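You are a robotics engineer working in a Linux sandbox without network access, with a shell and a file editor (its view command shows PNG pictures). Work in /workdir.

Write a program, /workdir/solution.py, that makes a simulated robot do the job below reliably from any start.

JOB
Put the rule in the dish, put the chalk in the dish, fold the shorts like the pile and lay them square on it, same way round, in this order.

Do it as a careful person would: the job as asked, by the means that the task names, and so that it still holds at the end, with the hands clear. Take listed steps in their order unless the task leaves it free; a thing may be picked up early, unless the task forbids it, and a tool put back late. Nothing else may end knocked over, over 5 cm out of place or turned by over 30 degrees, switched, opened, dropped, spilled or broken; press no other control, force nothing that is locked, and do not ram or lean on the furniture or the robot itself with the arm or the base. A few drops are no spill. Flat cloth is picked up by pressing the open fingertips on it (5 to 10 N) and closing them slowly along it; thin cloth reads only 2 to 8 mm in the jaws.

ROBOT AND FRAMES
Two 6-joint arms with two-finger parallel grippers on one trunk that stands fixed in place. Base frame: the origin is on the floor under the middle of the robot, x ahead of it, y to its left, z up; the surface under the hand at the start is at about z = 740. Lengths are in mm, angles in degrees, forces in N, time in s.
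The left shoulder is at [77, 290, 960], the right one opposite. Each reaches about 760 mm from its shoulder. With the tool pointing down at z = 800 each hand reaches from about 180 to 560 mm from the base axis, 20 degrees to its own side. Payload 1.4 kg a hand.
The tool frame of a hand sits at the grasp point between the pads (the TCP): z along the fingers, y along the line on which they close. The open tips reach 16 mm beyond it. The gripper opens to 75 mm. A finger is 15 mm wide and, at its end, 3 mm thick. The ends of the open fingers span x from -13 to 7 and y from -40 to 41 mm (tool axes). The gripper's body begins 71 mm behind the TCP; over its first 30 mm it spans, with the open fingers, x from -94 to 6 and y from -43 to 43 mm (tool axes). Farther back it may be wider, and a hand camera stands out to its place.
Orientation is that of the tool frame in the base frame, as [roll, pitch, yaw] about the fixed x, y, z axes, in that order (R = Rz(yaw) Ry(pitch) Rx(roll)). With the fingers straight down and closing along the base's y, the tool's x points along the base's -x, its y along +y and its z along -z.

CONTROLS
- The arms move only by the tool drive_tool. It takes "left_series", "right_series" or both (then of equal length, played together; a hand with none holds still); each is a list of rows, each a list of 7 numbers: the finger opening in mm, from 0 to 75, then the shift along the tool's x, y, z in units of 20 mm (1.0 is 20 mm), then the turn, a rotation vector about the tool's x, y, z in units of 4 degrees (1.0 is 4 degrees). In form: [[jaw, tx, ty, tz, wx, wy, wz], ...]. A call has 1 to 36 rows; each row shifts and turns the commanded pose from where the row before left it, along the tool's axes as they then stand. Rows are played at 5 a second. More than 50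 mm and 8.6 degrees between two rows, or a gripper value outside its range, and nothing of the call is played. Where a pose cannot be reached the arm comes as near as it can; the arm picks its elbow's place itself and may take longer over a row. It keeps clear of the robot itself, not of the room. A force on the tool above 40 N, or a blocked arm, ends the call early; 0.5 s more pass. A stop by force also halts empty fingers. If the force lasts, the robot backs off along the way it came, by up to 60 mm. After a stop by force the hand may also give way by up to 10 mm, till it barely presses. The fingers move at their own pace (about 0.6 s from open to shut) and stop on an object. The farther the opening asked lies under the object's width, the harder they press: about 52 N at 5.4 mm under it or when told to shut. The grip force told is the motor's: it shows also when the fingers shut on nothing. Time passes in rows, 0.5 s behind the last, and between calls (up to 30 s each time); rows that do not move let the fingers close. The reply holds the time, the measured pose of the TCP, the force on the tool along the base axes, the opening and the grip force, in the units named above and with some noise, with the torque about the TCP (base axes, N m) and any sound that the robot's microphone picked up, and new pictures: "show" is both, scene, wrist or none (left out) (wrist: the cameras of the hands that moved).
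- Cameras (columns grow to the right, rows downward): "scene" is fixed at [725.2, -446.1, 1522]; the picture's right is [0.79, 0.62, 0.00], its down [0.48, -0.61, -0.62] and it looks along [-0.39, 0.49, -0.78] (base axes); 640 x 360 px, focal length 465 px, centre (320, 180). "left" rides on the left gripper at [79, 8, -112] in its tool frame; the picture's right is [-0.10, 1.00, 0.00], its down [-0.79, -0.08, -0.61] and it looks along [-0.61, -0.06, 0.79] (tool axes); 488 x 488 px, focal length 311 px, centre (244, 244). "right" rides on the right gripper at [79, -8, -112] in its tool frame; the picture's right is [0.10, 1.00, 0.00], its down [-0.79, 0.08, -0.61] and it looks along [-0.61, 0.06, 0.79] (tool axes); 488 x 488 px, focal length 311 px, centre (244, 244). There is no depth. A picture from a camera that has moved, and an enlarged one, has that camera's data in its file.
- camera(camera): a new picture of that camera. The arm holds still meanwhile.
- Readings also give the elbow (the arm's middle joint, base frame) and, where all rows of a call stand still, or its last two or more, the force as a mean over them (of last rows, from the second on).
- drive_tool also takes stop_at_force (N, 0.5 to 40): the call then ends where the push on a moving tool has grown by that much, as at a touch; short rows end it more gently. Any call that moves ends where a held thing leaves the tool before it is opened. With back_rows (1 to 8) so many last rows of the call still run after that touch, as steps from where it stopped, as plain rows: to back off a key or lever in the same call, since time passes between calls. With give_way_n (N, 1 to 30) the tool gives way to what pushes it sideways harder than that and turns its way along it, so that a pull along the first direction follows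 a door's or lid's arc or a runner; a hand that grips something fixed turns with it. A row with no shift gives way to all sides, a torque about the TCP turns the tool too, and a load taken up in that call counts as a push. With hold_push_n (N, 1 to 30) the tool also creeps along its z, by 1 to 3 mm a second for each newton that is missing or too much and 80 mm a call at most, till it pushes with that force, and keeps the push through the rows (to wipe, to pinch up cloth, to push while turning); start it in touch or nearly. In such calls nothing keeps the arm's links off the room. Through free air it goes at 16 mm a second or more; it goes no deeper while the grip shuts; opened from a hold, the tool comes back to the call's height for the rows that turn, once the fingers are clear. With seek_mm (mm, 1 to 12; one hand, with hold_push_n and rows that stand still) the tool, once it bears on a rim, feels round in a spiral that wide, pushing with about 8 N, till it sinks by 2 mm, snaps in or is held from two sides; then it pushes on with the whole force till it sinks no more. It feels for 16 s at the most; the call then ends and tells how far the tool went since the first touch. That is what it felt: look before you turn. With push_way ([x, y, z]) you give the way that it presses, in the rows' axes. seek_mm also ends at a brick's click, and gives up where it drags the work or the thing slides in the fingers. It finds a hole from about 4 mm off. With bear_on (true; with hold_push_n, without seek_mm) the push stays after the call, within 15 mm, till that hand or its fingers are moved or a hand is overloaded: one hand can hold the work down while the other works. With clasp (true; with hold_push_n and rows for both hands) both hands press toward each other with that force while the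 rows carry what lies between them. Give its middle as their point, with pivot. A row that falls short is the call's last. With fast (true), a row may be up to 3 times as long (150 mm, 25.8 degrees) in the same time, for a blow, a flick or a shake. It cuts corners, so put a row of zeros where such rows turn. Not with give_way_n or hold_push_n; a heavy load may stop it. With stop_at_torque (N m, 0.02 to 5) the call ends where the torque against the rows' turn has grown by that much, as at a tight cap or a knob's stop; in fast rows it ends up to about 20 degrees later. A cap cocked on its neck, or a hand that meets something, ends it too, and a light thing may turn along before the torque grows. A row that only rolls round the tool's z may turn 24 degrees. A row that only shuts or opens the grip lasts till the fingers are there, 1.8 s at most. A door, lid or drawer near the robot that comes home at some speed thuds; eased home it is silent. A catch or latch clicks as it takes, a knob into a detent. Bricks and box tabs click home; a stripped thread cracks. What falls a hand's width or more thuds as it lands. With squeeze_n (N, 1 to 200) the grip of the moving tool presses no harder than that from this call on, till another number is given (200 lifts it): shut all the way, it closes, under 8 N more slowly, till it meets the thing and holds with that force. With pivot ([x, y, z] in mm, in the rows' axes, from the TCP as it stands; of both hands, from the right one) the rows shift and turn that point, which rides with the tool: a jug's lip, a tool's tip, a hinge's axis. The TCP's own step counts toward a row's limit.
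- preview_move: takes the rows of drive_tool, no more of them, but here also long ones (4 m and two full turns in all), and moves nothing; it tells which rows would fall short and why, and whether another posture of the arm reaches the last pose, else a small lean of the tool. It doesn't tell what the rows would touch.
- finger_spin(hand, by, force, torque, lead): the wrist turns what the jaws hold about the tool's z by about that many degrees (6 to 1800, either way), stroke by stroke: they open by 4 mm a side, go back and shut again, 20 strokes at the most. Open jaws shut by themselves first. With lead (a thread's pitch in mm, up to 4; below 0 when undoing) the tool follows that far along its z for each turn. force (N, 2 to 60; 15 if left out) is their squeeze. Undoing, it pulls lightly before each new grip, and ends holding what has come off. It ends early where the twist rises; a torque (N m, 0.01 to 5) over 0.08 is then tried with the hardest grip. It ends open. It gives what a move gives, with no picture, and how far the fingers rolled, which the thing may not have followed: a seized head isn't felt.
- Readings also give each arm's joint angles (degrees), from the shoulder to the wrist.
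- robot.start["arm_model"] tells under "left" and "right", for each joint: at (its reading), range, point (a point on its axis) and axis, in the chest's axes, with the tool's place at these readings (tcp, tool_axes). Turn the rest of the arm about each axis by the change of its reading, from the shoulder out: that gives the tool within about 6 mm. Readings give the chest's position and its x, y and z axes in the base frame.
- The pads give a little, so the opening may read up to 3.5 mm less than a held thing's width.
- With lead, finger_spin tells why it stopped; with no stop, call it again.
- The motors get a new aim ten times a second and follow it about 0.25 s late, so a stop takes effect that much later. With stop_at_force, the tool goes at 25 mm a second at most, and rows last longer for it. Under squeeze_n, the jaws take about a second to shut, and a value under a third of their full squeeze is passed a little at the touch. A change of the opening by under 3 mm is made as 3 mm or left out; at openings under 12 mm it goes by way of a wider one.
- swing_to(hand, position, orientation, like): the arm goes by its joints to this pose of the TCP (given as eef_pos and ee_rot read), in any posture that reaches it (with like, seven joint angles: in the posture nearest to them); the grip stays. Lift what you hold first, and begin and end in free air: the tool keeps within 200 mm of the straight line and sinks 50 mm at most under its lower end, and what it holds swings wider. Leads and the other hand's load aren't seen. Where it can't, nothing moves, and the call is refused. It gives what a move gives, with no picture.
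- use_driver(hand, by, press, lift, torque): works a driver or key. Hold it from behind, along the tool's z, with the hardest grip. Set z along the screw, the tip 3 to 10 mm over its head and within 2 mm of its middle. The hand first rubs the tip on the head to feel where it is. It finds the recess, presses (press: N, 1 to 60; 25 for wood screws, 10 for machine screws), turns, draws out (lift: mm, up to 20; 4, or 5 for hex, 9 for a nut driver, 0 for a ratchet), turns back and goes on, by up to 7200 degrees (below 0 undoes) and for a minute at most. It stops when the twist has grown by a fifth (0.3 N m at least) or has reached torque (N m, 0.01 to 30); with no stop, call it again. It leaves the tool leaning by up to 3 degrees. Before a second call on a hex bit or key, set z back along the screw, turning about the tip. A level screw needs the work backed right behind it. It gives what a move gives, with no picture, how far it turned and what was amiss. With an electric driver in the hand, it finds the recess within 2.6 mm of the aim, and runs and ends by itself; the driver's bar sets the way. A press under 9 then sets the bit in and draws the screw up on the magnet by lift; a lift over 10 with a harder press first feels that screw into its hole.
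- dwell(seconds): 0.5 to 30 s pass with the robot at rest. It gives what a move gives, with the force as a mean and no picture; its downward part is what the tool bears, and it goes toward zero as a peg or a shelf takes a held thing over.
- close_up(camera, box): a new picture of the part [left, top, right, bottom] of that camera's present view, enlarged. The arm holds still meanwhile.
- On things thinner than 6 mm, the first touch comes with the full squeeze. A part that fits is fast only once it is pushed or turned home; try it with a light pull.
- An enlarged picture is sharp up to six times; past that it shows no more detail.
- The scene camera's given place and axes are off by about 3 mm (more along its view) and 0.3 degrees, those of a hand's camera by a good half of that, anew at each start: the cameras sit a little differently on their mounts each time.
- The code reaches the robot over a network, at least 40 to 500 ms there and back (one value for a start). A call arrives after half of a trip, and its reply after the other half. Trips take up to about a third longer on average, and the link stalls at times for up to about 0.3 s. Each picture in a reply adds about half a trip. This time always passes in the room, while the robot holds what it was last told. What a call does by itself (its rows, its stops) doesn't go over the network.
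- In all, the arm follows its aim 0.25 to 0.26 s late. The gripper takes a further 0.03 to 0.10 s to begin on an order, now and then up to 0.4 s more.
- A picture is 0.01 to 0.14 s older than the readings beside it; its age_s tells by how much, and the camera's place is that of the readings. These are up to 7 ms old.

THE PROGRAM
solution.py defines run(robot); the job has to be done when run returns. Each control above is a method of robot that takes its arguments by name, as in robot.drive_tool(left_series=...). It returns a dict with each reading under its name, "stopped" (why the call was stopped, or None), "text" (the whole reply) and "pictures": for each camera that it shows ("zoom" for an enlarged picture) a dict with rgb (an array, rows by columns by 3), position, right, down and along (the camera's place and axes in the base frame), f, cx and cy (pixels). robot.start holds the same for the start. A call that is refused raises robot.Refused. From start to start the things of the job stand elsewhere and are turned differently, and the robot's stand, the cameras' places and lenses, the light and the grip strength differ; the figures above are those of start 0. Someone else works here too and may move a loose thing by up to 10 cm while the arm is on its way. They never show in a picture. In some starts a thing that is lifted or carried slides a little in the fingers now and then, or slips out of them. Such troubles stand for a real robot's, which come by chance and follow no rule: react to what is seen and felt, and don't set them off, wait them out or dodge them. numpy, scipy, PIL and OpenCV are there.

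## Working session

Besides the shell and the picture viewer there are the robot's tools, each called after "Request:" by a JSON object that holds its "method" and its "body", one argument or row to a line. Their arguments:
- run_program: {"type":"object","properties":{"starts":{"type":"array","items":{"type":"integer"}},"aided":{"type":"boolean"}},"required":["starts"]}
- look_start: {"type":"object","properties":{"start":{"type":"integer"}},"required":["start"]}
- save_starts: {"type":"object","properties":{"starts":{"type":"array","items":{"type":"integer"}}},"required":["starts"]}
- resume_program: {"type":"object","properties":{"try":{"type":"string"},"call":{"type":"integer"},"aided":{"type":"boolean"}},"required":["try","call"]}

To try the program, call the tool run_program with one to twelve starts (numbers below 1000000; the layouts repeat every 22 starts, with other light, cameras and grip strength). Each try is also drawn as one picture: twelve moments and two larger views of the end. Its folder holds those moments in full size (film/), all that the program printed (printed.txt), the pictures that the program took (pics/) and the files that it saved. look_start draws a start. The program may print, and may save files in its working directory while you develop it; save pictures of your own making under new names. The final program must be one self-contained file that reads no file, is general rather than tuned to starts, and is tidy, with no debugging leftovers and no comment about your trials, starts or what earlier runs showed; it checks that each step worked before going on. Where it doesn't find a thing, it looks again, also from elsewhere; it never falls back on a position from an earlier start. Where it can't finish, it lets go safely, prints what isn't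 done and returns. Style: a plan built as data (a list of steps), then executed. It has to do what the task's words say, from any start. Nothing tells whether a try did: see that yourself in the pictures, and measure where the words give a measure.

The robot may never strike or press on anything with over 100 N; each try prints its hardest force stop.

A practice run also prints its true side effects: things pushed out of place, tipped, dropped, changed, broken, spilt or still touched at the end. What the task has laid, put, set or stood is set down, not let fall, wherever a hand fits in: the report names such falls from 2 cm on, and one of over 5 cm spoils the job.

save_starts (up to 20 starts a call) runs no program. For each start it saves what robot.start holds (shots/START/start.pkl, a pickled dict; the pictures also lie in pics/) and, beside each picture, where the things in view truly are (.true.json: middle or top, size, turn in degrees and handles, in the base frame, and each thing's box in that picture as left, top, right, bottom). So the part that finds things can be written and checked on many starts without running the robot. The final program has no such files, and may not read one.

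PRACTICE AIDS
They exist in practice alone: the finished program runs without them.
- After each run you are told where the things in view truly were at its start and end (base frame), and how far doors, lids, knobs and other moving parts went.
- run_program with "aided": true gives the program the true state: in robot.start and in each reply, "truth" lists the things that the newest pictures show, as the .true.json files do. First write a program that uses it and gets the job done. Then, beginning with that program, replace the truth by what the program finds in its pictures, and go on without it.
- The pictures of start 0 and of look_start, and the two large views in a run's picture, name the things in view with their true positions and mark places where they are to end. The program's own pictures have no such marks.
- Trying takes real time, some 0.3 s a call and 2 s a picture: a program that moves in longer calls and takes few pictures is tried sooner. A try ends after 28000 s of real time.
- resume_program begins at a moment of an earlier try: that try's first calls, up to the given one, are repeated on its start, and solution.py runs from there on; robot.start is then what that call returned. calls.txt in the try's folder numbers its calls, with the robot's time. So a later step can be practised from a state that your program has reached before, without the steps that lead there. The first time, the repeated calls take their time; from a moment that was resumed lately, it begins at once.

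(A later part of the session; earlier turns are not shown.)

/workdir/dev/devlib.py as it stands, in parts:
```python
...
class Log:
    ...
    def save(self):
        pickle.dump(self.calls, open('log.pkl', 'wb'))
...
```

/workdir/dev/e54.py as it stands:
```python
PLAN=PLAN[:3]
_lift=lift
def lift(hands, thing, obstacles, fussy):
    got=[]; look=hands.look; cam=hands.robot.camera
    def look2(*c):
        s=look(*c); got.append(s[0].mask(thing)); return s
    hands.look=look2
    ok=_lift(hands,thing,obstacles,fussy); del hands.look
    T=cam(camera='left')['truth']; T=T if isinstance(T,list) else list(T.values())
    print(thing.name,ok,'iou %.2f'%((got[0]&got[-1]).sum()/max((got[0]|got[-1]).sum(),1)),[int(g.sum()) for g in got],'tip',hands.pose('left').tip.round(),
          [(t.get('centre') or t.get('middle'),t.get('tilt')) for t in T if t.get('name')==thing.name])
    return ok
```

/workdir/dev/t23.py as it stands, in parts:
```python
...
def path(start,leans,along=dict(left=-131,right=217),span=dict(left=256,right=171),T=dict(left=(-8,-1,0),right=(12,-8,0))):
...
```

Request:
{"method": "run_program", "body": {
  "starts": [544,556,560,547,533,552,418,530,509,546,558,541],
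  "aided": true
}}

```text
start 544: the program ran to its end; ended at 158 s after 90 calls; force stops 0; side effects: none; picture: runs/094_start544/film.png
truly, at the start (base frame, mm): rule middle [488.0, 181.0, 751.0], turned 59.0 degrees; crew dish top [339.0, 175.0, 744.0], turned -100.0 degrees; chalk middle [604.0, 141.0, 751.0], turned 16.0 degrees; work shorts middle [468.0, -260.0, 743.0], its own corners (two of the hem, then the upper outer ends) [[259.0, 77.0, 746.0], [203.0, -555.0, 746.0], [691.0, -479.0, 747.0], [725.0, -87.0, 751.0]], the middle of its top edge [709.0, -281.0, 742.0], 100% lying open; dish middle [339.0, 175.0, 754.0], turned -100.0 degrees
truly, at the end (base frame, mm): rule middle [334.0, 153.0, 755.0], turned -9.0 degrees; crew dish top [340.0, 174.0, 744.0], turned -100.0 degrees; chalk middle [344.0, 198.0, 755.0], turned -10.0 degrees; work shorts middle [468.0, -260.0, 743.0], its own corners (two of the hem, then the upper outer ends) [[259.0, 77.0, 746.0], [203.0, -555.0, 746.0], [691.0, -479.0, 747.0], [725.0, -87.0, 751.0]], the middle of its top edge [709.0, -281.0, 742.0], 100% lying open; dish middle [340.0, 174.0, 754.0], turned -100.0 degrees; folded shorts middle [456.0, -772.0, 764.0], turned -96.0 degrees; folded shorts middle [438.0, -764.0, 748.0], turned -99.0 degrees
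rule True iou 0.97 [10313, 10103] tip [488. 179. 787.] [([487.0, 181.0, 789.0], 1)]
chalk True iou 0.94 [5015, 5061] tip [600. 140. 784.] [([602.0, 142.0, 788.0], 5)]
The job is done.

start 556: the program ran to its end; ended at 182 s after 95 calls; force stops 0; side effects: none; picture: runs/094_start556/film.png
truly, at the start (base frame, mm): rule middle [520.0, 220.0, 751.0], turned -138.0 degrees; crew dish top [286.0, 237.0, 744.0], turned -90.0 degrees; chalk middle [699.0, 60.0, 751.0], turned -175.0 degrees; work shorts middle [468.0, -210.0, 743.0], its own corners (two of the hem, then the upper outer ends) [[259.0, 127.0, 746.0], [203.0, -505.0, 746.0], [691.0, -429.0, 747.0], [725.0, -37.0, 751.0]], the middle of its top edge [709.0, -231.0, 742.0], 100% lying open; dish middle [286.0, 237.0, 754.0], turned -90.0 degrees
truly, at the end (base frame, mm): rule middle [287.0, 216.0, 755.0], turned -179.0 degrees; crew dish top [286.0, 237.0, 744.0], turned -90.0 degrees; chalk middle [288.0, 264.0, 755.0], turned -180.0 degrees; work shorts middle [468.0, -210.0, 743.0], its own corners (two of the hem, then the upper outer ends) [[259.0, 127.0, 746.0], [203.0, -505.0, 746.0], [691.0, -429.0, 747.0], [725.0, -37.0, 751.0]], the middle of its top edge [709.0, -231.0, 742.0], 100% lying open; dish middle [286.0, 237.0, 754.0], turned -90.0 degrees; folded shorts middle [446.0, -730.0, 764.0], turned -95.0 degrees; folded shorts middle [427.0, -723.0, 748.0], turned -98.0 degrees
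rule True iou 0.92 [9438, 9590] tip [518. 221. 784.] [([519.0, 220.0, 787.0], 0)]
chalk True iou 0.92 [3020, 3294] tip [688.  64. 789.] [([698.0, 64.0, 781.0], 16)]
The job is done.

start 560: the program ran to its end; ended at 163 s after 92 calls; force stops 0; side effects: none; picture: runs/094_start560/film.png
truly, at the start (base frame, mm): rule middle [484.0, 188.0, 751.0], turned -86.0 degrees; crew dish top [304.0, 177.0, 744.0], turned -68.0 degrees; chalk middle [659.0, 54.0, 751.0], turned -69.0 degrees; work shorts middle [468.0, -260.0, 743.0], its own corners (two of the hem, then the upper outer ends) [[259.0, 77.0, 746.0], [203.0, -555.0, 746.0], [691.0, -479.0, 747.0], [725.0, -87.0, 751.0]], the middle of its top edge [709.0, -281.0, 742.0], 100% lying open; dish middle [304.0, 177.0, 754.0], turned -68.0 degrees
truly, at the end (base frame, mm): rule middle [315.0, 159.0, 755.0], turned 22.0 degrees; crew dish top [304.0, 177.0, 744.0], turned -68.0 degrees; chalk middle [296.0, 201.0, 755.0], turned 22.0 degrees; work shorts middle [468.0, -260.0, 743.0], its own corners (two of the hem, then the upper outer ends) [[259.0, 77.0, 746.0], [203.0, -555.0, 746.0], [691.0, -479.0, 747.0], [725.0, -87.0, 751.0]], the middle of its top edge [709.0, -281.0, 742.0], 100% lying open; dish middle [304.0, 177.0, 754.0], turned -68.0 degrees; folded shorts middle [522.0, -779.0, 764.0], turned -82.0 degrees; folded shorts middle [504.0, -779.0, 748.0], turned -85.0 degrees
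rule True iou 0.96 [7289, 7096] tip [484. 186. 786.] [([484.0, 188.0, 790.0], 0)]
chalk True iou 0.91 [3716, 3810] tip [654.  57. 789.] [([658.0, 55.0, 783.0], 13)]
The job is done.

start 547: the program ran to its end; ended at 152 s after 94 calls; force stops 0; side effects: none; picture: runs/094_start547/film.png
truly, at the start (base frame, mm): rule middle [486.0, 111.0, 751.0], turned -120.0 degrees; crew dish top [245.0, 120.0, 744.0], turned -95.0 degrees; chalk middle [622.0, 16.0, 751.0], turned 125.0 degrees; work shorts middle [418.0, -310.0, 743.0], its own corners (two of the hem, then the upper outer ends) [[209.0, 27.0, 746.0], [153.0, -605.0, 746.0], [641.0, -529.0, 747.0], [675.0, -137.0, 751.0]], the middle of its top edge [659.0, -331.0, 742.0], 100% lying open; dish middle [245.0, 120.0, 754.0], turned -95.0 degrees
truly, at the end (base frame, mm): rule middle [254.0, 98.0, 755.0], turned 177.0 degrees; crew dish top [245.0, 120.0, 744.0], turned -95.0 degrees; chalk middle [265.0, 144.0, 755.0], turned 175.0 degrees; work shorts middle [418.0, -310.0, 743.0], its own corners (two of the hem, then the upper outer ends) [[209.0, 27.0, 746.0], [153.0, -605.0, 746.0], [641.0, -529.0, 747.0], [675.0, -137.0, 751.0]], the middle of its top edge [659.0, -331.0, 742.0], 100% lying open; dish middle [245.0, 120.0, 754.0], turned -95.0 degrees; folded shorts middle [392.0, -803.0, 764.0], turned -88.0 degrees; folded shorts middle [373.0, -806.0, 748.0], turned -91.0 degrees
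rule True iou 0.94 [9536, 8953] tip [492. 108. 786.] [([485.0, 113.0, 790.0], 0)]
chalk True iou 0.90 [2899, 3103] tip [627.  24. 785.] [([625.0, 16.0, 789.0], 10)]
The job is done.

start 533: the program ran to its end; ended at 199 s after 98 calls; force stops 0; side effects: none; picture: runs/094_start533/film.png
truly, at the start (base frame, mm): rule middle [437.0, 162.0, 751.0], turned -77.0 degrees; crew dish top [287.0, 146.0, 744.0], turned -92.0 degrees; chalk middle [559.0, 124.0, 751.0], turned 128.0 degrees; work shorts middle [468.0, -310.0, 743.0], its own corners (two of the hem, then the upper outer ends) [[259.0, 27.0, 746.0], [203.0, -605.0, 746.0], [691.0, -529.0, 747.0], [725.0, -137.0, 751.0]], the middle of its top edge [709.0, -331.0, 742.0], 100% lying open; dish middle [287.0, 146.0, 754.0], turned -92.0 degrees
truly, at the end (base frame, mm): rule middle [285.0, 125.0, 755.0], turned -3.0 degrees; crew dish top [287.0, 146.0, 744.0], turned -92.0 degrees; chalk middle [288.0, 173.0, 755.0], turned 177.0 degrees; work shorts middle [468.0, -310.0, 743.0], its own corners (two of the hem, then the upper outer ends) [[259.0, 27.0, 746.0], [203.0, -605.0, 746.0], [691.0, -529.0, 747.0], [725.0, -137.0, 751.0]], the middle of its top edge [709.0, -331.0, 742.0], 100% lying open; dish middle [287.0, 146.0, 754.0], turned -92.0 degrees; folded shorts middle [495.0, -812.0, 764.0], turned -82.0 degrees; folded shorts middle [477.0, -812.0, 748.0], turned -84.0 degrees
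rule True iou 0.94 [7574, 7225] tip [501. 108. 786.] [([492.0, 111.0, 789.0], 0)]
chalk True iou 0.91 [4398, 4679] tip [568. 120. 786.] [([559.0, 123.0, 790.0], 6)]
The job is done.

start 552: the program ran to its end; ended at 167 s after 92 calls; force stops 0; side effects: none; picture: runs/094_start552/film.png
truly, at the start (base frame, mm): rule middle [495.0, 193.0, 751.0], turned -60.0 degrees; crew dish top [293.0, 205.0, 744.0], turned -95.0 degrees; chalk middle [626.0, 181.0, 751.0], turned 99.0 degrees; work shorts middle [468.0, -260.0, 743.0], its own corners (two of the hem, then the upper outer ends) [[259.0, 77.0, 746.0], [203.0, -555.0, 746.0], [691.0, -479.0, 747.0], [725.0, -87.0, 751.0]], the middle of its top edge [709.0, -281.0, 742.0], 100% lying open; dish middle [293.0, 205.0, 754.0], turned -95.0 degrees
truly, at the end (base frame, mm): rule middle [291.0, 183.0, 755.0], turned -6.0 degrees; crew dish top [293.0, 205.0, 744.0], turned -95.0 degrees; chalk middle [296.0, 227.0, 755.0], turned -4.0 degrees; work shorts middle [468.0, -260.0, 743.0], its own corners (two of the hem, then the upper outer ends) [[259.0, 77.0, 746.0], [203.0, -555.0, 746.0], [691.0, -479.0, 747.0], [725.0, -87.0, 751.0]], the middle of its top edge [709.0, -281.0, 742.0], 100% lying open; dish middle [293.0, 205.0, 754.0], turned -95.0 degrees; folded shorts middle [474.0, -753.0, 764.0], turned -83.0 degrees; folded shorts middle [456.0, -753.0, 748.0], turned -86.0 degrees
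rule True iou 0.95 [8177, 7831] tip [498. 198. 786.] [([495.0, 193.0, 789.0], 0)]
chalk True iou 0.93 [6032, 6075] tip [628. 181. 788.] [([623.0, 181.0, 787.0], 5)]
The job is done.

start 418: the program ran to its end; ended at 173 s after 94 calls; force stops 0; side effects: none; picture: runs/094_start418/film.png
truly, at the start (base frame, mm): rule middle [520.0, 260.0, 751.0], turned 97.0 degrees; crew dish top [311.0, 161.0, 744.0], turned -105.0 degrees; chalk middle [643.0, 185.0, 751.0], turned -4.0 degrees; work shorts middle [468.0, -260.0, 743.0], its own corners (two of the hem, then the upper outer ends) [[259.0, 77.0, 746.0], [203.0, -555.0, 746.0], [691.0, -479.0, 747.0], [725.0, -87.0, 751.0]], the middle of its top edge [709.0, -281.0, 742.0], 100% lying open; dish middle [311.0, 161.0, 754.0], turned -105.0 degrees
truly, at the end (base frame, mm): rule middle [300.0, 141.0, 755.0], turned 164.0 degrees; crew dish top [311.0, 161.0, 744.0], turned -105.0 degrees; chalk middle [318.0, 185.0, 755.0], turned -16.0 degrees; work shorts middle [468.0, -260.0, 743.0], its own corners (two of the hem, then the upper outer ends) [[259.0, 77.0, 746.0], [203.0, -555.0, 746.0], [691.0, -479.0, 747.0], [725.0, -87.0, 751.0]], the middle of its top edge [709.0, -281.0, 742.0], 100% lying open; dish middle [311.0, 161.0, 754.0], turned -105.0 degrees; folded shorts middle [391.0, -780.0, 764.0], turned -86.0 degrees; folded shorts middle [372.0, -780.0, 748.0], turned -88.0 degrees
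rule True iou 0.94 [7767, 7700] tip [518. 259. 783.] [([519.0, 261.0, 787.0], 0)]
chalk True iou 0.97 [4825, 4789] tip [638. 183. 784.] [([641.0, 183.0, 785.0], 1)]
The job is done.

start 530: the program ran to its end; ended at 184 s after 95 calls; force stops 0; side effects: none; picture: runs/094_start530/film.png
truly, at the start (base frame, mm): rule middle [495.0, 193.0, 751.0], turned -60.0 degrees; crew dish top [293.0, 205.0, 744.0], turned -95.0 degrees; chalk middle [626.0, 181.0, 751.0], turned 99.0 degrees; work shorts middle [468.0, -260.0, 743.0], its own corners (two of the hem, then the upper outer ends) [[259.0, 77.0, 746.0], [203.0, -555.0, 746.0], [691.0, -479.0, 747.0], [725.0, -87.0, 751.0]], the middle of its top edge [709.0, -281.0, 742.0], 100% lying open; dish middle [293.0, 205.0, 754.0], turned -95.0 degrees
truly, at the end (base frame, mm): rule middle [293.0, 183.0, 755.0], turned -5.0 degrees; crew dish top [293.0, 205.0, 744.0], turned -95.0 degrees; chalk middle [294.0, 227.0, 755.0], turned -4.0 degrees; work shorts middle [468.0, -260.0, 743.0], its own corners (two of the hem, then the upper outer ends) [[259.0, 77.0, 746.0], [203.0, -555.0, 746.0], [691.0, -479.0, 747.0], [725.0, -87.0, 751.0]], the middle of its top edge [709.0, -281.0, 742.0], 100% lying open; dish middle [293.0, 205.0, 754.0], turned -95.0 degrees; folded shorts middle [474.0, -753.0, 764.0], turned -83.0 degrees; folded shorts middle [456.0, -753.0, 748.0], turned -86.0 degrees
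rule True iou 0.95 [8481, 8206] tip [494. 193. 784.] [([495.0, 192.0, 790.0], 0)]
chalk True iou 0.93 [7215, 6962] tip [627. 179. 789.] [([626.0, 181.0, 789.0], 8)]
The job is done.

start 509: the program ran to its end; ended at 172 s after 92 calls; force stops 0; side effects: none; picture: runs/094_start509/film.png
truly, at the start (base frame, mm): rule middle [464.0, 37.0, 751.0], turned 145.0 degrees; crew dish top [281.0, 158.0, 744.0], turned -112.0 degrees; chalk middle [546.0, 201.0, 751.0], turned -170.0 degrees; work shorts middle [418.0, -310.0, 743.0], its own corners (two of the hem, then the upper outer ends) [[209.0, 27.0, 746.0], [153.0, -605.0, 746.0], [641.0, -529.0, 747.0], [675.0, -137.0, 751.0]], the middle of its top edge [659.0, -331.0, 742.0], 100% lying open; dish middle [281.0, 158.0, 754.0], turned -112.0 degrees
truly, at the end (base frame, mm): rule middle [273.0, 135.0, 755.0], turned 157.0 degrees; crew dish top [281.0, 158.0, 744.0], turned -112.0 degrees; chalk middle [294.0, 180.0, 755.0], turned 158.0 degrees; work shorts middle [418.0, -310.0, 743.0], its own corners (two of the hem, then the upper outer ends) [[209.0, 27.0, 746.0], [153.0, -605.0, 746.0], [641.0, -529.0, 747.0], [675.0, -137.0, 751.0]], the middle of its top edge [659.0, -331.0, 742.0], 100% lying open; dish middle [281.0, 158.0, 754.0], turned -112.0 degrees; folded shorts middle [414.0, -811.0, 764.0], turned -84.0 degrees; folded shorts middle [395.0, -811.0, 748.0], turned -87.0 degrees
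rule True iou 0.95 [7330, 7160] tip [458.  35. 785.] [([462.0, 35.0, 787.0], 0)]
chalk True iou 0.90 [4909, 5345] tip [539. 199. 783.] [([545.0, 201.0, 787.0], 1)]
The job is done.

start 546: the program ran to its end; ended at 176 s after 93 calls; force stops 0; side effects: none; picture: runs/094_start546/film.png
truly, at the start (base frame, mm): rule middle [530.0, 338.0, 751.0], turned 17.0 degrees; crew dish top [345.0, 335.0, 744.0], turned -91.0 degrees; chalk middle [656.0, 228.0, 751.0], turned -162.0 degrees; work shorts middle [518.0, -110.0, 743.0], its own corners (two of the hem, then the upper outer ends) [[309.0, 227.0, 746.0], [253.0, -405.0, 746.0], [741.0, -329.0, 747.0], [775.0, 63.0, 751.0]], the middle of its top edge [759.0, -131.0, 742.0], 100% lying open; dish middle [345.0, 335.0, 754.0], turned -91.0 degrees
truly, at the end (base frame, mm): rule middle [341.0, 315.0, 755.0], turned -1.0 degrees; crew dish top [346.0, 335.0, 744.0], turned -91.0 degrees; chalk middle [348.0, 360.0, 755.0], turned 180.0 degrees; work shorts middle [518.0, -110.0, 743.0], its own corners (two of the hem, then the upper outer ends) [[309.0, 227.0, 746.0], [253.0, -405.0, 746.0], [741.0, -329.0, 747.0], [775.0, 63.0, 751.0]], the middle of its top edge [759.0, -131.0, 742.0], 100% lying open; dish middle [346.0, 335.0, 754.0], turned -91.0 degrees; folded shorts middle [489.0, -598.0, 764.0], turned -97.0 degrees; folded shorts middle [472.0, -589.0, 748.0], turned -100.0 degrees
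rule True iou 0.95 [8950, 8639] tip [530. 340. 785.] [([530.0, 339.0, 790.0], 0)]
chalk True iou 0.97 [5049, 5056] tip [656. 231. 785.] [([655.0, 231.0, 787.0], 3)]
The job is done.

start 558: the program ran to its end; ended at 222 s after 118 calls; force stops 0; side effects: none; picture: runs/094_start558/film.png
truly, at the start (base frame, mm): rule middle [501.0, 187.0, 751.0], turned -96.0 degrees; crew dish top [354.0, 227.0, 744.0], turned -69.0 degrees; chalk middle [657.0, 239.0, 751.0], turned 46.0 degrees; work shorts middle [518.0, -210.0, 743.0], its own corners (two of the hem, then the upper outer ends) [[309.0, 127.0, 746.0], [253.0, -505.0, 746.0], [741.0, -429.0, 747.0], [775.0, -37.0, 751.0]], the middle of its top edge [759.0, -231.0, 742.0], 100% lying open; dish middle [354.0, 227.0, 754.0], turned -69.0 degrees
truly, at the end (base frame, mm): rule middle [360.0, 207.0, 755.0], turned 20.0 degrees; crew dish top [354.0, 227.0, 744.0], turned -69.0 degrees; chalk middle [343.0, 247.0, 755.0], turned 22.0 degrees; work shorts middle [518.0, -210.0, 743.0], its own corners (two of the hem, then the upper outer ends) [[309.0, 127.0, 746.0], [253.0, -505.0, 746.0], [741.0, -429.0, 747.0], [775.0, -37.0, 751.0]], the middle of its top edge [759.0, -231.0, 742.0], 100% lying open; dish middle [354.0, 227.0, 754.0], turned -69.0 degrees; folded shorts middle [456.0, -749.0, 764.0], turned -89.0 degrees; folded shorts middle [437.0, -752.0, 748.0], turned -91.0 degrees
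rule True iou 0.88 [7116, 6941] tip [502. 187. 785.] [([501.0, 187.0, 789.0], 0)]
chalk True iou 0.91 [5603, 6104] tip [586. 187. 785.] [([583.0, 191.0, 792.0], 9)]
chalk True iou 0.93 [6736, 6796] tip [497. 205. 786.] [([497.0, 207.0, 786.0], 2)]
The job is done.

start 541: the program ran to its end; ended at 165 s after 93 calls; force stops 0; side effects: none; picture: runs/094_start541/film.png
truly, at the start (base frame, mm): rule middle [511.0, 176.0, 751.0], turned -79.0 degrees; crew dish top [379.0, 224.0, 744.0], turned -97.0 degrees; chalk middle [648.0, 224.0, 751.0], turned 158.0 degrees; work shorts middle [518.0, -210.0, 743.0], its own corners (two of the hem, then the upper outer ends) [[309.0, 127.0, 746.0], [253.0, -505.0, 746.0], [741.0, -429.0, 747.0], [775.0, -37.0, 751.0]], the middle of its top edge [759.0, -231.0, 742.0], 100% lying open; dish middle [379.0, 224.0, 754.0], turned -97.0 degrees
truly, at the end (base frame, mm): rule middle [374.0, 200.0, 755.0], turned -8.0 degrees; crew dish top [379.0, 224.0, 744.0], turned -97.0 degrees; chalk middle [385.0, 248.0, 755.0], turned 173.0 degrees; work shorts middle [518.0, -210.0, 743.0], its own corners (two of the hem, then the upper outer ends) [[309.0, 127.0, 746.0], [253.0, -505.0, 746.0], [741.0, -429.0, 747.0], [775.0, -37.0, 751.0]], the middle of its top edge [759.0, -231.0, 742.0], 100% lying open; dish middle [379.0, 224.0, 754.0], turned -97.0 degrees; folded shorts middle [472.0, -729.0, 764.0], turned -91.0 degrees; folded shorts middle [452.0, -730.0, 748.0], turned -93.0 degrees
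rule True iou 0.90 [7320, 6904] tip [502. 175. 785.] [([510.0, 176.0, 789.0], 0)]
chalk True iou 0.98 [5102, 5081] tip [636. 224. 783.] [([645.0, 225.0, 785.0], 1)]
The job is done.
```

```bash
cd /workdir && cat dev/e54.py > dev/e55.py && cat >> dev/e55.py <<'EOF'
_pick=pick_up; _grasp=grasp; done=set()
def pick_up(job,thing,fussy):
    global grasp
    if thing not in done:
        done.add(thing)
        def grasp(arm,frame,z,alongs,pitch=0.,obstacles=np.zeros((0,2))):
            return _grasp(arm,frame,z+8,[-(thing.length/2-11)],pitch,obstacles)
    try: return _pick(job,thing,fussy)
    finally: grasp=_grasp
EOF
cat src/*.py dev/e55.py > solution.py
```

```text
(no output)
```

Request:
{"method": "run_program", "body": {
  "starts": [556,547,546,544,550,509],
  "aided": true
}}

```text
start 556: the program ran to its end; ended at 215 s after 114 calls; force stops 0; side effects: none; picture: runs/095_start556/film.png
truly, at the start (base frame, mm): rule middle [520.0, 220.0, 751.0], turned -138.0 degrees; crew dish top [286.0, 237.0, 744.0], turned -90.0 degrees; chalk middle [699.0, 60.0, 751.0], turned -175.0 degrees; work shorts middle [468.0, -210.0, 743.0], its own corners (two of the hem, then the upper outer ends) [[259.0, 127.0, 746.0], [203.0, -505.0, 746.0], [691.0, -429.0, 747.0], [725.0, -37.0, 751.0]], the middle of its top edge [709.0, -231.0, 742.0], 100% lying open; dish middle [286.0, 237.0, 754.0], turned -90.0 degrees
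truly, at the end (base frame, mm): rule middle [286.0, 216.0, 755.0], turned -179.0 degrees; crew dish top [286.0, 237.0, 744.0], turned -90.0 degrees; chalk middle [286.0, 261.0, 755.0], turned -180.0 degrees; work shorts middle [468.0, -210.0, 743.0], its own corners (two of the hem, then the upper outer ends) [[259.0, 127.0, 746.0], [203.0, -505.0, 746.0], [691.0, -429.0, 747.0], [725.0, -37.0, 751.0]], the middle of its top edge [709.0, -231.0, 742.0], 100% lying open; dish middle [286.0, 237.0, 754.0], turned -90.0 degrees; folded shorts middle [446.0, -730.0, 764.0], turned -95.0 degrees; folded shorts middle [427.0, -723.0, 748.0], turned -98.0 degrees
rule True iou 0.90 [4918, 5025] tip [479. 186. 792.] [([518.0, 221.0, 787.0], 1)]
chalk False iou 0.67 [1845, 2734] tip [581.  95. 790.] [([611.0, 96.0, 788.0], 8)]
chalk True iou 0.96 [5271, 5346] tip [623.  93. 792.] [([624.0, 92.0, 792.0], 2)]
The job is done.

start 547: the program ran to its end; ended at 325 s after 183 calls; force stops 0; side effects: none; picture: runs/095_start547/film.png
truly, at the start (base frame, mm): rule middle [486.0, 111.0, 751.0], turned -120.0 degrees; crew dish top [245.0, 120.0, 744.0], turned -95.0 degrees; chalk middle [622.0, 16.0, 751.0], turned 125.0 degrees; work shorts middle [418.0, -310.0, 743.0], its own corners (two of the hem, then the upper outer ends) [[209.0, 27.0, 746.0], [153.0, -605.0, 746.0], [641.0, -529.0, 747.0], [675.0, -137.0, 751.0]], the middle of its top edge [659.0, -331.0, 742.0], 100% lying open; dish middle [245.0, 120.0, 754.0], turned -95.0 degrees
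truly, at the end (base frame, mm): rule middle [256.0, 99.0, 755.0], turned 176.0 degrees; crew dish top [245.0, 120.0, 744.0], turned -95.0 degrees; chalk middle [259.0, 146.0, 755.0], turned 176.0 degrees; work shorts middle [418.0, -310.0, 743.0], its own corners (two of the hem, then the upper outer ends) [[209.0, 27.0, 746.0], [153.0, -605.0, 746.0], [641.0, -529.0, 747.0], [675.0, -137.0, 751.0]], the middle of its top edge [659.0, -331.0, 742.0], 100% lying open; dish middle [245.0, 120.0, 754.0], turned -95.0 degrees; folded shorts middle [392.0, -803.0, 764.0], turned -88.0 degrees; folded shorts middle [373.0, -806.0, 748.0], turned -91.0 degrees
rule True iou 0.91 [4847, 4477] tip [466.  60. 794.] [([485.0, 112.0, 789.0], 0)]
rule True iou 0.96 [8904, 8546] tip [485. 111. 788.] [([477.0, 115.0, 787.0], 0)]
chalk True iou 0.87 [2795, 3109] tip [615.  37. 794.] [([619.0, 16.0, 787.0], 4)]
chalk True iou 0.78 [2787, 3229] tip [623.  21. 783.] [([620.0, 15.0, 786.0], 7)]
The job is done.

start 546: the program ran to its end; ended at 170 s after 92 calls; force stops 0; side effects: none; picture: runs/095_start546/film.png
truly, at the start (base frame, mm): rule middle [530.0, 338.0, 751.0], turned 17.0 degrees; crew dish top [345.0, 335.0, 744.0], turned -91.0 degrees; chalk middle [656.0, 228.0, 751.0], turned -162.0 degrees; work shorts middle [518.0, -110.0, 743.0], its own corners (two of the hem, then the upper outer ends) [[309.0, 227.0, 746.0], [253.0, -405.0, 746.0], [741.0, -329.0, 747.0], [775.0, 63.0, 751.0]], the middle of its top edge [759.0, -131.0, 742.0], 100% lying open; dish middle [345.0, 335.0, 754.0], turned -91.0 degrees
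truly, at the end (base frame, mm): rule middle [341.0, 314.0, 755.0], turned -1.0 degrees; crew dish top [345.0, 335.0, 744.0], turned -91.0 degrees; chalk middle [341.0, 360.0, 755.0], turned 180.0 degrees; work shorts middle [518.0, -110.0, 743.0], its own corners (two of the hem, then the upper outer ends) [[309.0, 227.0, 746.0], [253.0, -405.0, 746.0], [741.0, -329.0, 747.0], [775.0, 63.0, 751.0]], the middle of its top edge [759.0, -131.0, 742.0], 100% lying open; dish middle [345.0, 335.0, 754.0], turned -91.0 degrees; folded shorts middle [489.0, -598.0, 764.0], turned -97.0 degrees; folded shorts middle [472.0, -589.0, 748.0], turned -100.0 degrees
rule True iou 0.91 [4407, 4261] tip [479. 324. 795.] [([529.0, 338.0, 788.0], 1)]
chalk True iou 0.97 [3582, 3617] tip [628. 222. 792.] [([654.0, 229.0, 786.0], 3)]
The job is done.

start 544: the program ran to its end; ended at 155 s after 90 calls; force stops 0; side effects: none; picture: runs/095_start544/film.png
truly, at the start (base frame, mm): rule middle [488.0, 181.0, 751.0], turned 59.0 degrees; crew dish top [339.0, 175.0, 744.0], turned -100.0 degrees; chalk middle [604.0, 141.0, 751.0], turned 16.0 degrees; work shorts middle [468.0, -260.0, 743.0], its own corners (two of the hem, then the upper outer ends) [[259.0, 77.0, 746.0], [203.0, -555.0, 746.0], [691.0, -479.0, 747.0], [725.0, -87.0, 751.0]], the middle of its top edge [709.0, -281.0, 742.0], 100% lying open; dish middle [339.0, 175.0, 754.0], turned -100.0 degrees
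truly, at the end (base frame, mm): rule middle [334.0, 153.0, 755.0], turned -10.0 degrees; crew dish top [339.0, 174.0, 744.0], turned -100.0 degrees; chalk middle [342.0, 199.0, 755.0], turned -9.0 degrees; work shorts middle [468.0, -260.0, 743.0], its own corners (two of the hem, then the upper outer ends) [[259.0, 77.0, 746.0], [203.0, -555.0, 746.0], [691.0, -479.0, 747.0], [725.0, -87.0, 751.0]], the middle of its top edge [709.0, -281.0, 742.0], 100% lying open; dish middle [339.0, 174.0, 754.0], turned -100.0 degrees; folded shorts middle [456.0, -772.0, 764.0], turned -96.0 degrees; folded shorts middle [438.0, -764.0, 748.0], turned -99.0 degrees
rule True iou 0.92 [5559, 5396] tip [460. 136. 795.] [([488.0, 181.0, 790.0], 1)]
chalk True iou 0.88 [3262, 3673] tip [573. 135. 792.] [([602.0, 143.0, 788.0], 1)]
The job is done.

start 550: the program ran to its end; ended at 173 s after 94 calls; force stops 0; side effects: none; picture: runs/095_start550/film.png
truly, at the start (base frame, mm): rule middle [520.0, 260.0, 751.0], turned 97.0 degrees; crew dish top [311.0, 161.0, 744.0], turned -105.0 degrees; chalk middle [643.0, 185.0, 751.0], turned -4.0 degrees; work shorts middle [468.0, -260.0, 743.0], its own corners (two of the hem, then the upper outer ends) [[259.0, 77.0, 746.0], [203.0, -555.0, 746.0], [691.0, -479.0, 747.0], [725.0, -87.0, 751.0]], the middle of its top edge [709.0, -281.0, 742.0], 100% lying open; dish middle [311.0, 161.0, 754.0], turned -105.0 degrees
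truly, at the end (base frame, mm): rule middle [301.0, 142.0, 755.0], turned 164.0 degrees; crew dish top [311.0, 161.0, 744.0], turned -105.0 degrees; chalk middle [316.0, 188.0, 755.0], turned -16.0 degrees; work shorts middle [468.0, -260.0, 743.0], its own corners (two of the hem, then the upper outer ends) [[259.0, 77.0, 746.0], [203.0, -555.0, 746.0], [691.0, -479.0, 747.0], [725.0, -87.0, 751.0]], the middle of its top edge [709.0, -281.0, 742.0], 100% lying open; dish middle [311.0, 161.0, 754.0], turned -105.0 degrees; folded shorts middle [391.0, -780.0, 764.0], turned -86.0 degrees; folded shorts middle [372.0, -780.0, 748.0], turned -88.0 degrees
rule True iou 0.82 [4659, 4156] tip [518. 311. 792.] [([520.0, 260.0, 787.0], 0)]
chalk True iou 0.94 [3308, 3443] tip [614. 189. 791.] [([641.0, 186.0, 787.0], 1)]
The job is done.

start 509: the program ran to its end; ended at 173 s after 94 calls; force stops 0; side effects: none; picture: runs/095_start509/film.png
truly, at the start (base frame, mm): rule middle [464.0, 37.0, 751.0], turned 145.0 degrees; crew dish top [281.0, 158.0, 744.0], turned -112.0 degrees; chalk middle [546.0, 201.0, 751.0], turned -170.0 degrees; work shorts middle [418.0, -310.0, 743.0], its own corners (two of the hem, then the upper outer ends) [[209.0, 27.0, 746.0], [153.0, -605.0, 746.0], [641.0, -529.0, 747.0], [675.0, -137.0, 751.0]], the middle of its top edge [659.0, -331.0, 742.0], 100% lying open; dish middle [281.0, 158.0, 754.0], turned -112.0 degrees
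truly, at the end (base frame, mm): rule middle [273.0, 137.0, 755.0], turned 157.0 degrees; crew dish top [281.0, 158.0, 744.0], turned -112.0 degrees; chalk middle [291.0, 180.0, 755.0], turned 159.0 degrees; work shorts middle [418.0, -310.0, 743.0], its own corners (two of the hem, then the upper outer ends) [[209.0, 27.0, 746.0], [153.0, -605.0, 746.0], [641.0, -529.0, 747.0], [675.0, -137.0, 751.0]], the middle of its top edge [659.0, -331.0, 742.0], 100% lying open; dish middle [281.0, 158.0, 754.0], turned -112.0 degrees; folded shorts middle [414.0, -811.0, 764.0], turned -84.0 degrees; folded shorts middle [395.0, -811.0, 748.0], turned -87.0 degrees
rule True iou 0.87 [3205, 3131] tip [415.  65. 793.] [([463.0, 35.0, 789.0], 0)]
chalk True iou 0.97 [4461, 4508] tip [519. 249. 793.] [([551.0, 253.0, 789.0], 1)]
The job is done.
```

```bash
cd /workdir && python3 - <<'EOF'
from PIL import Image,ImageDraw
import glob,os
fs=[f for f in sorted(glob.glob('runs/095_start547/pics/*.png')) if int(os.path.basename(f)[:3])>=62 and 'left' in f][:32]
W=Image.new('RGB',(8*220,4*220))
for i,f in enumerate(fs):
    im=Image.open(f).convert('RGB').resize((220,220)); ImageDraw.Draw(im).text((3,3),os.path.basename(f),fill=(255,0,0)); W.paste(im,((i%8)*220,(i//8)*220))
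W.save('view/s.png')
EOF
```

```text
(no output)
```

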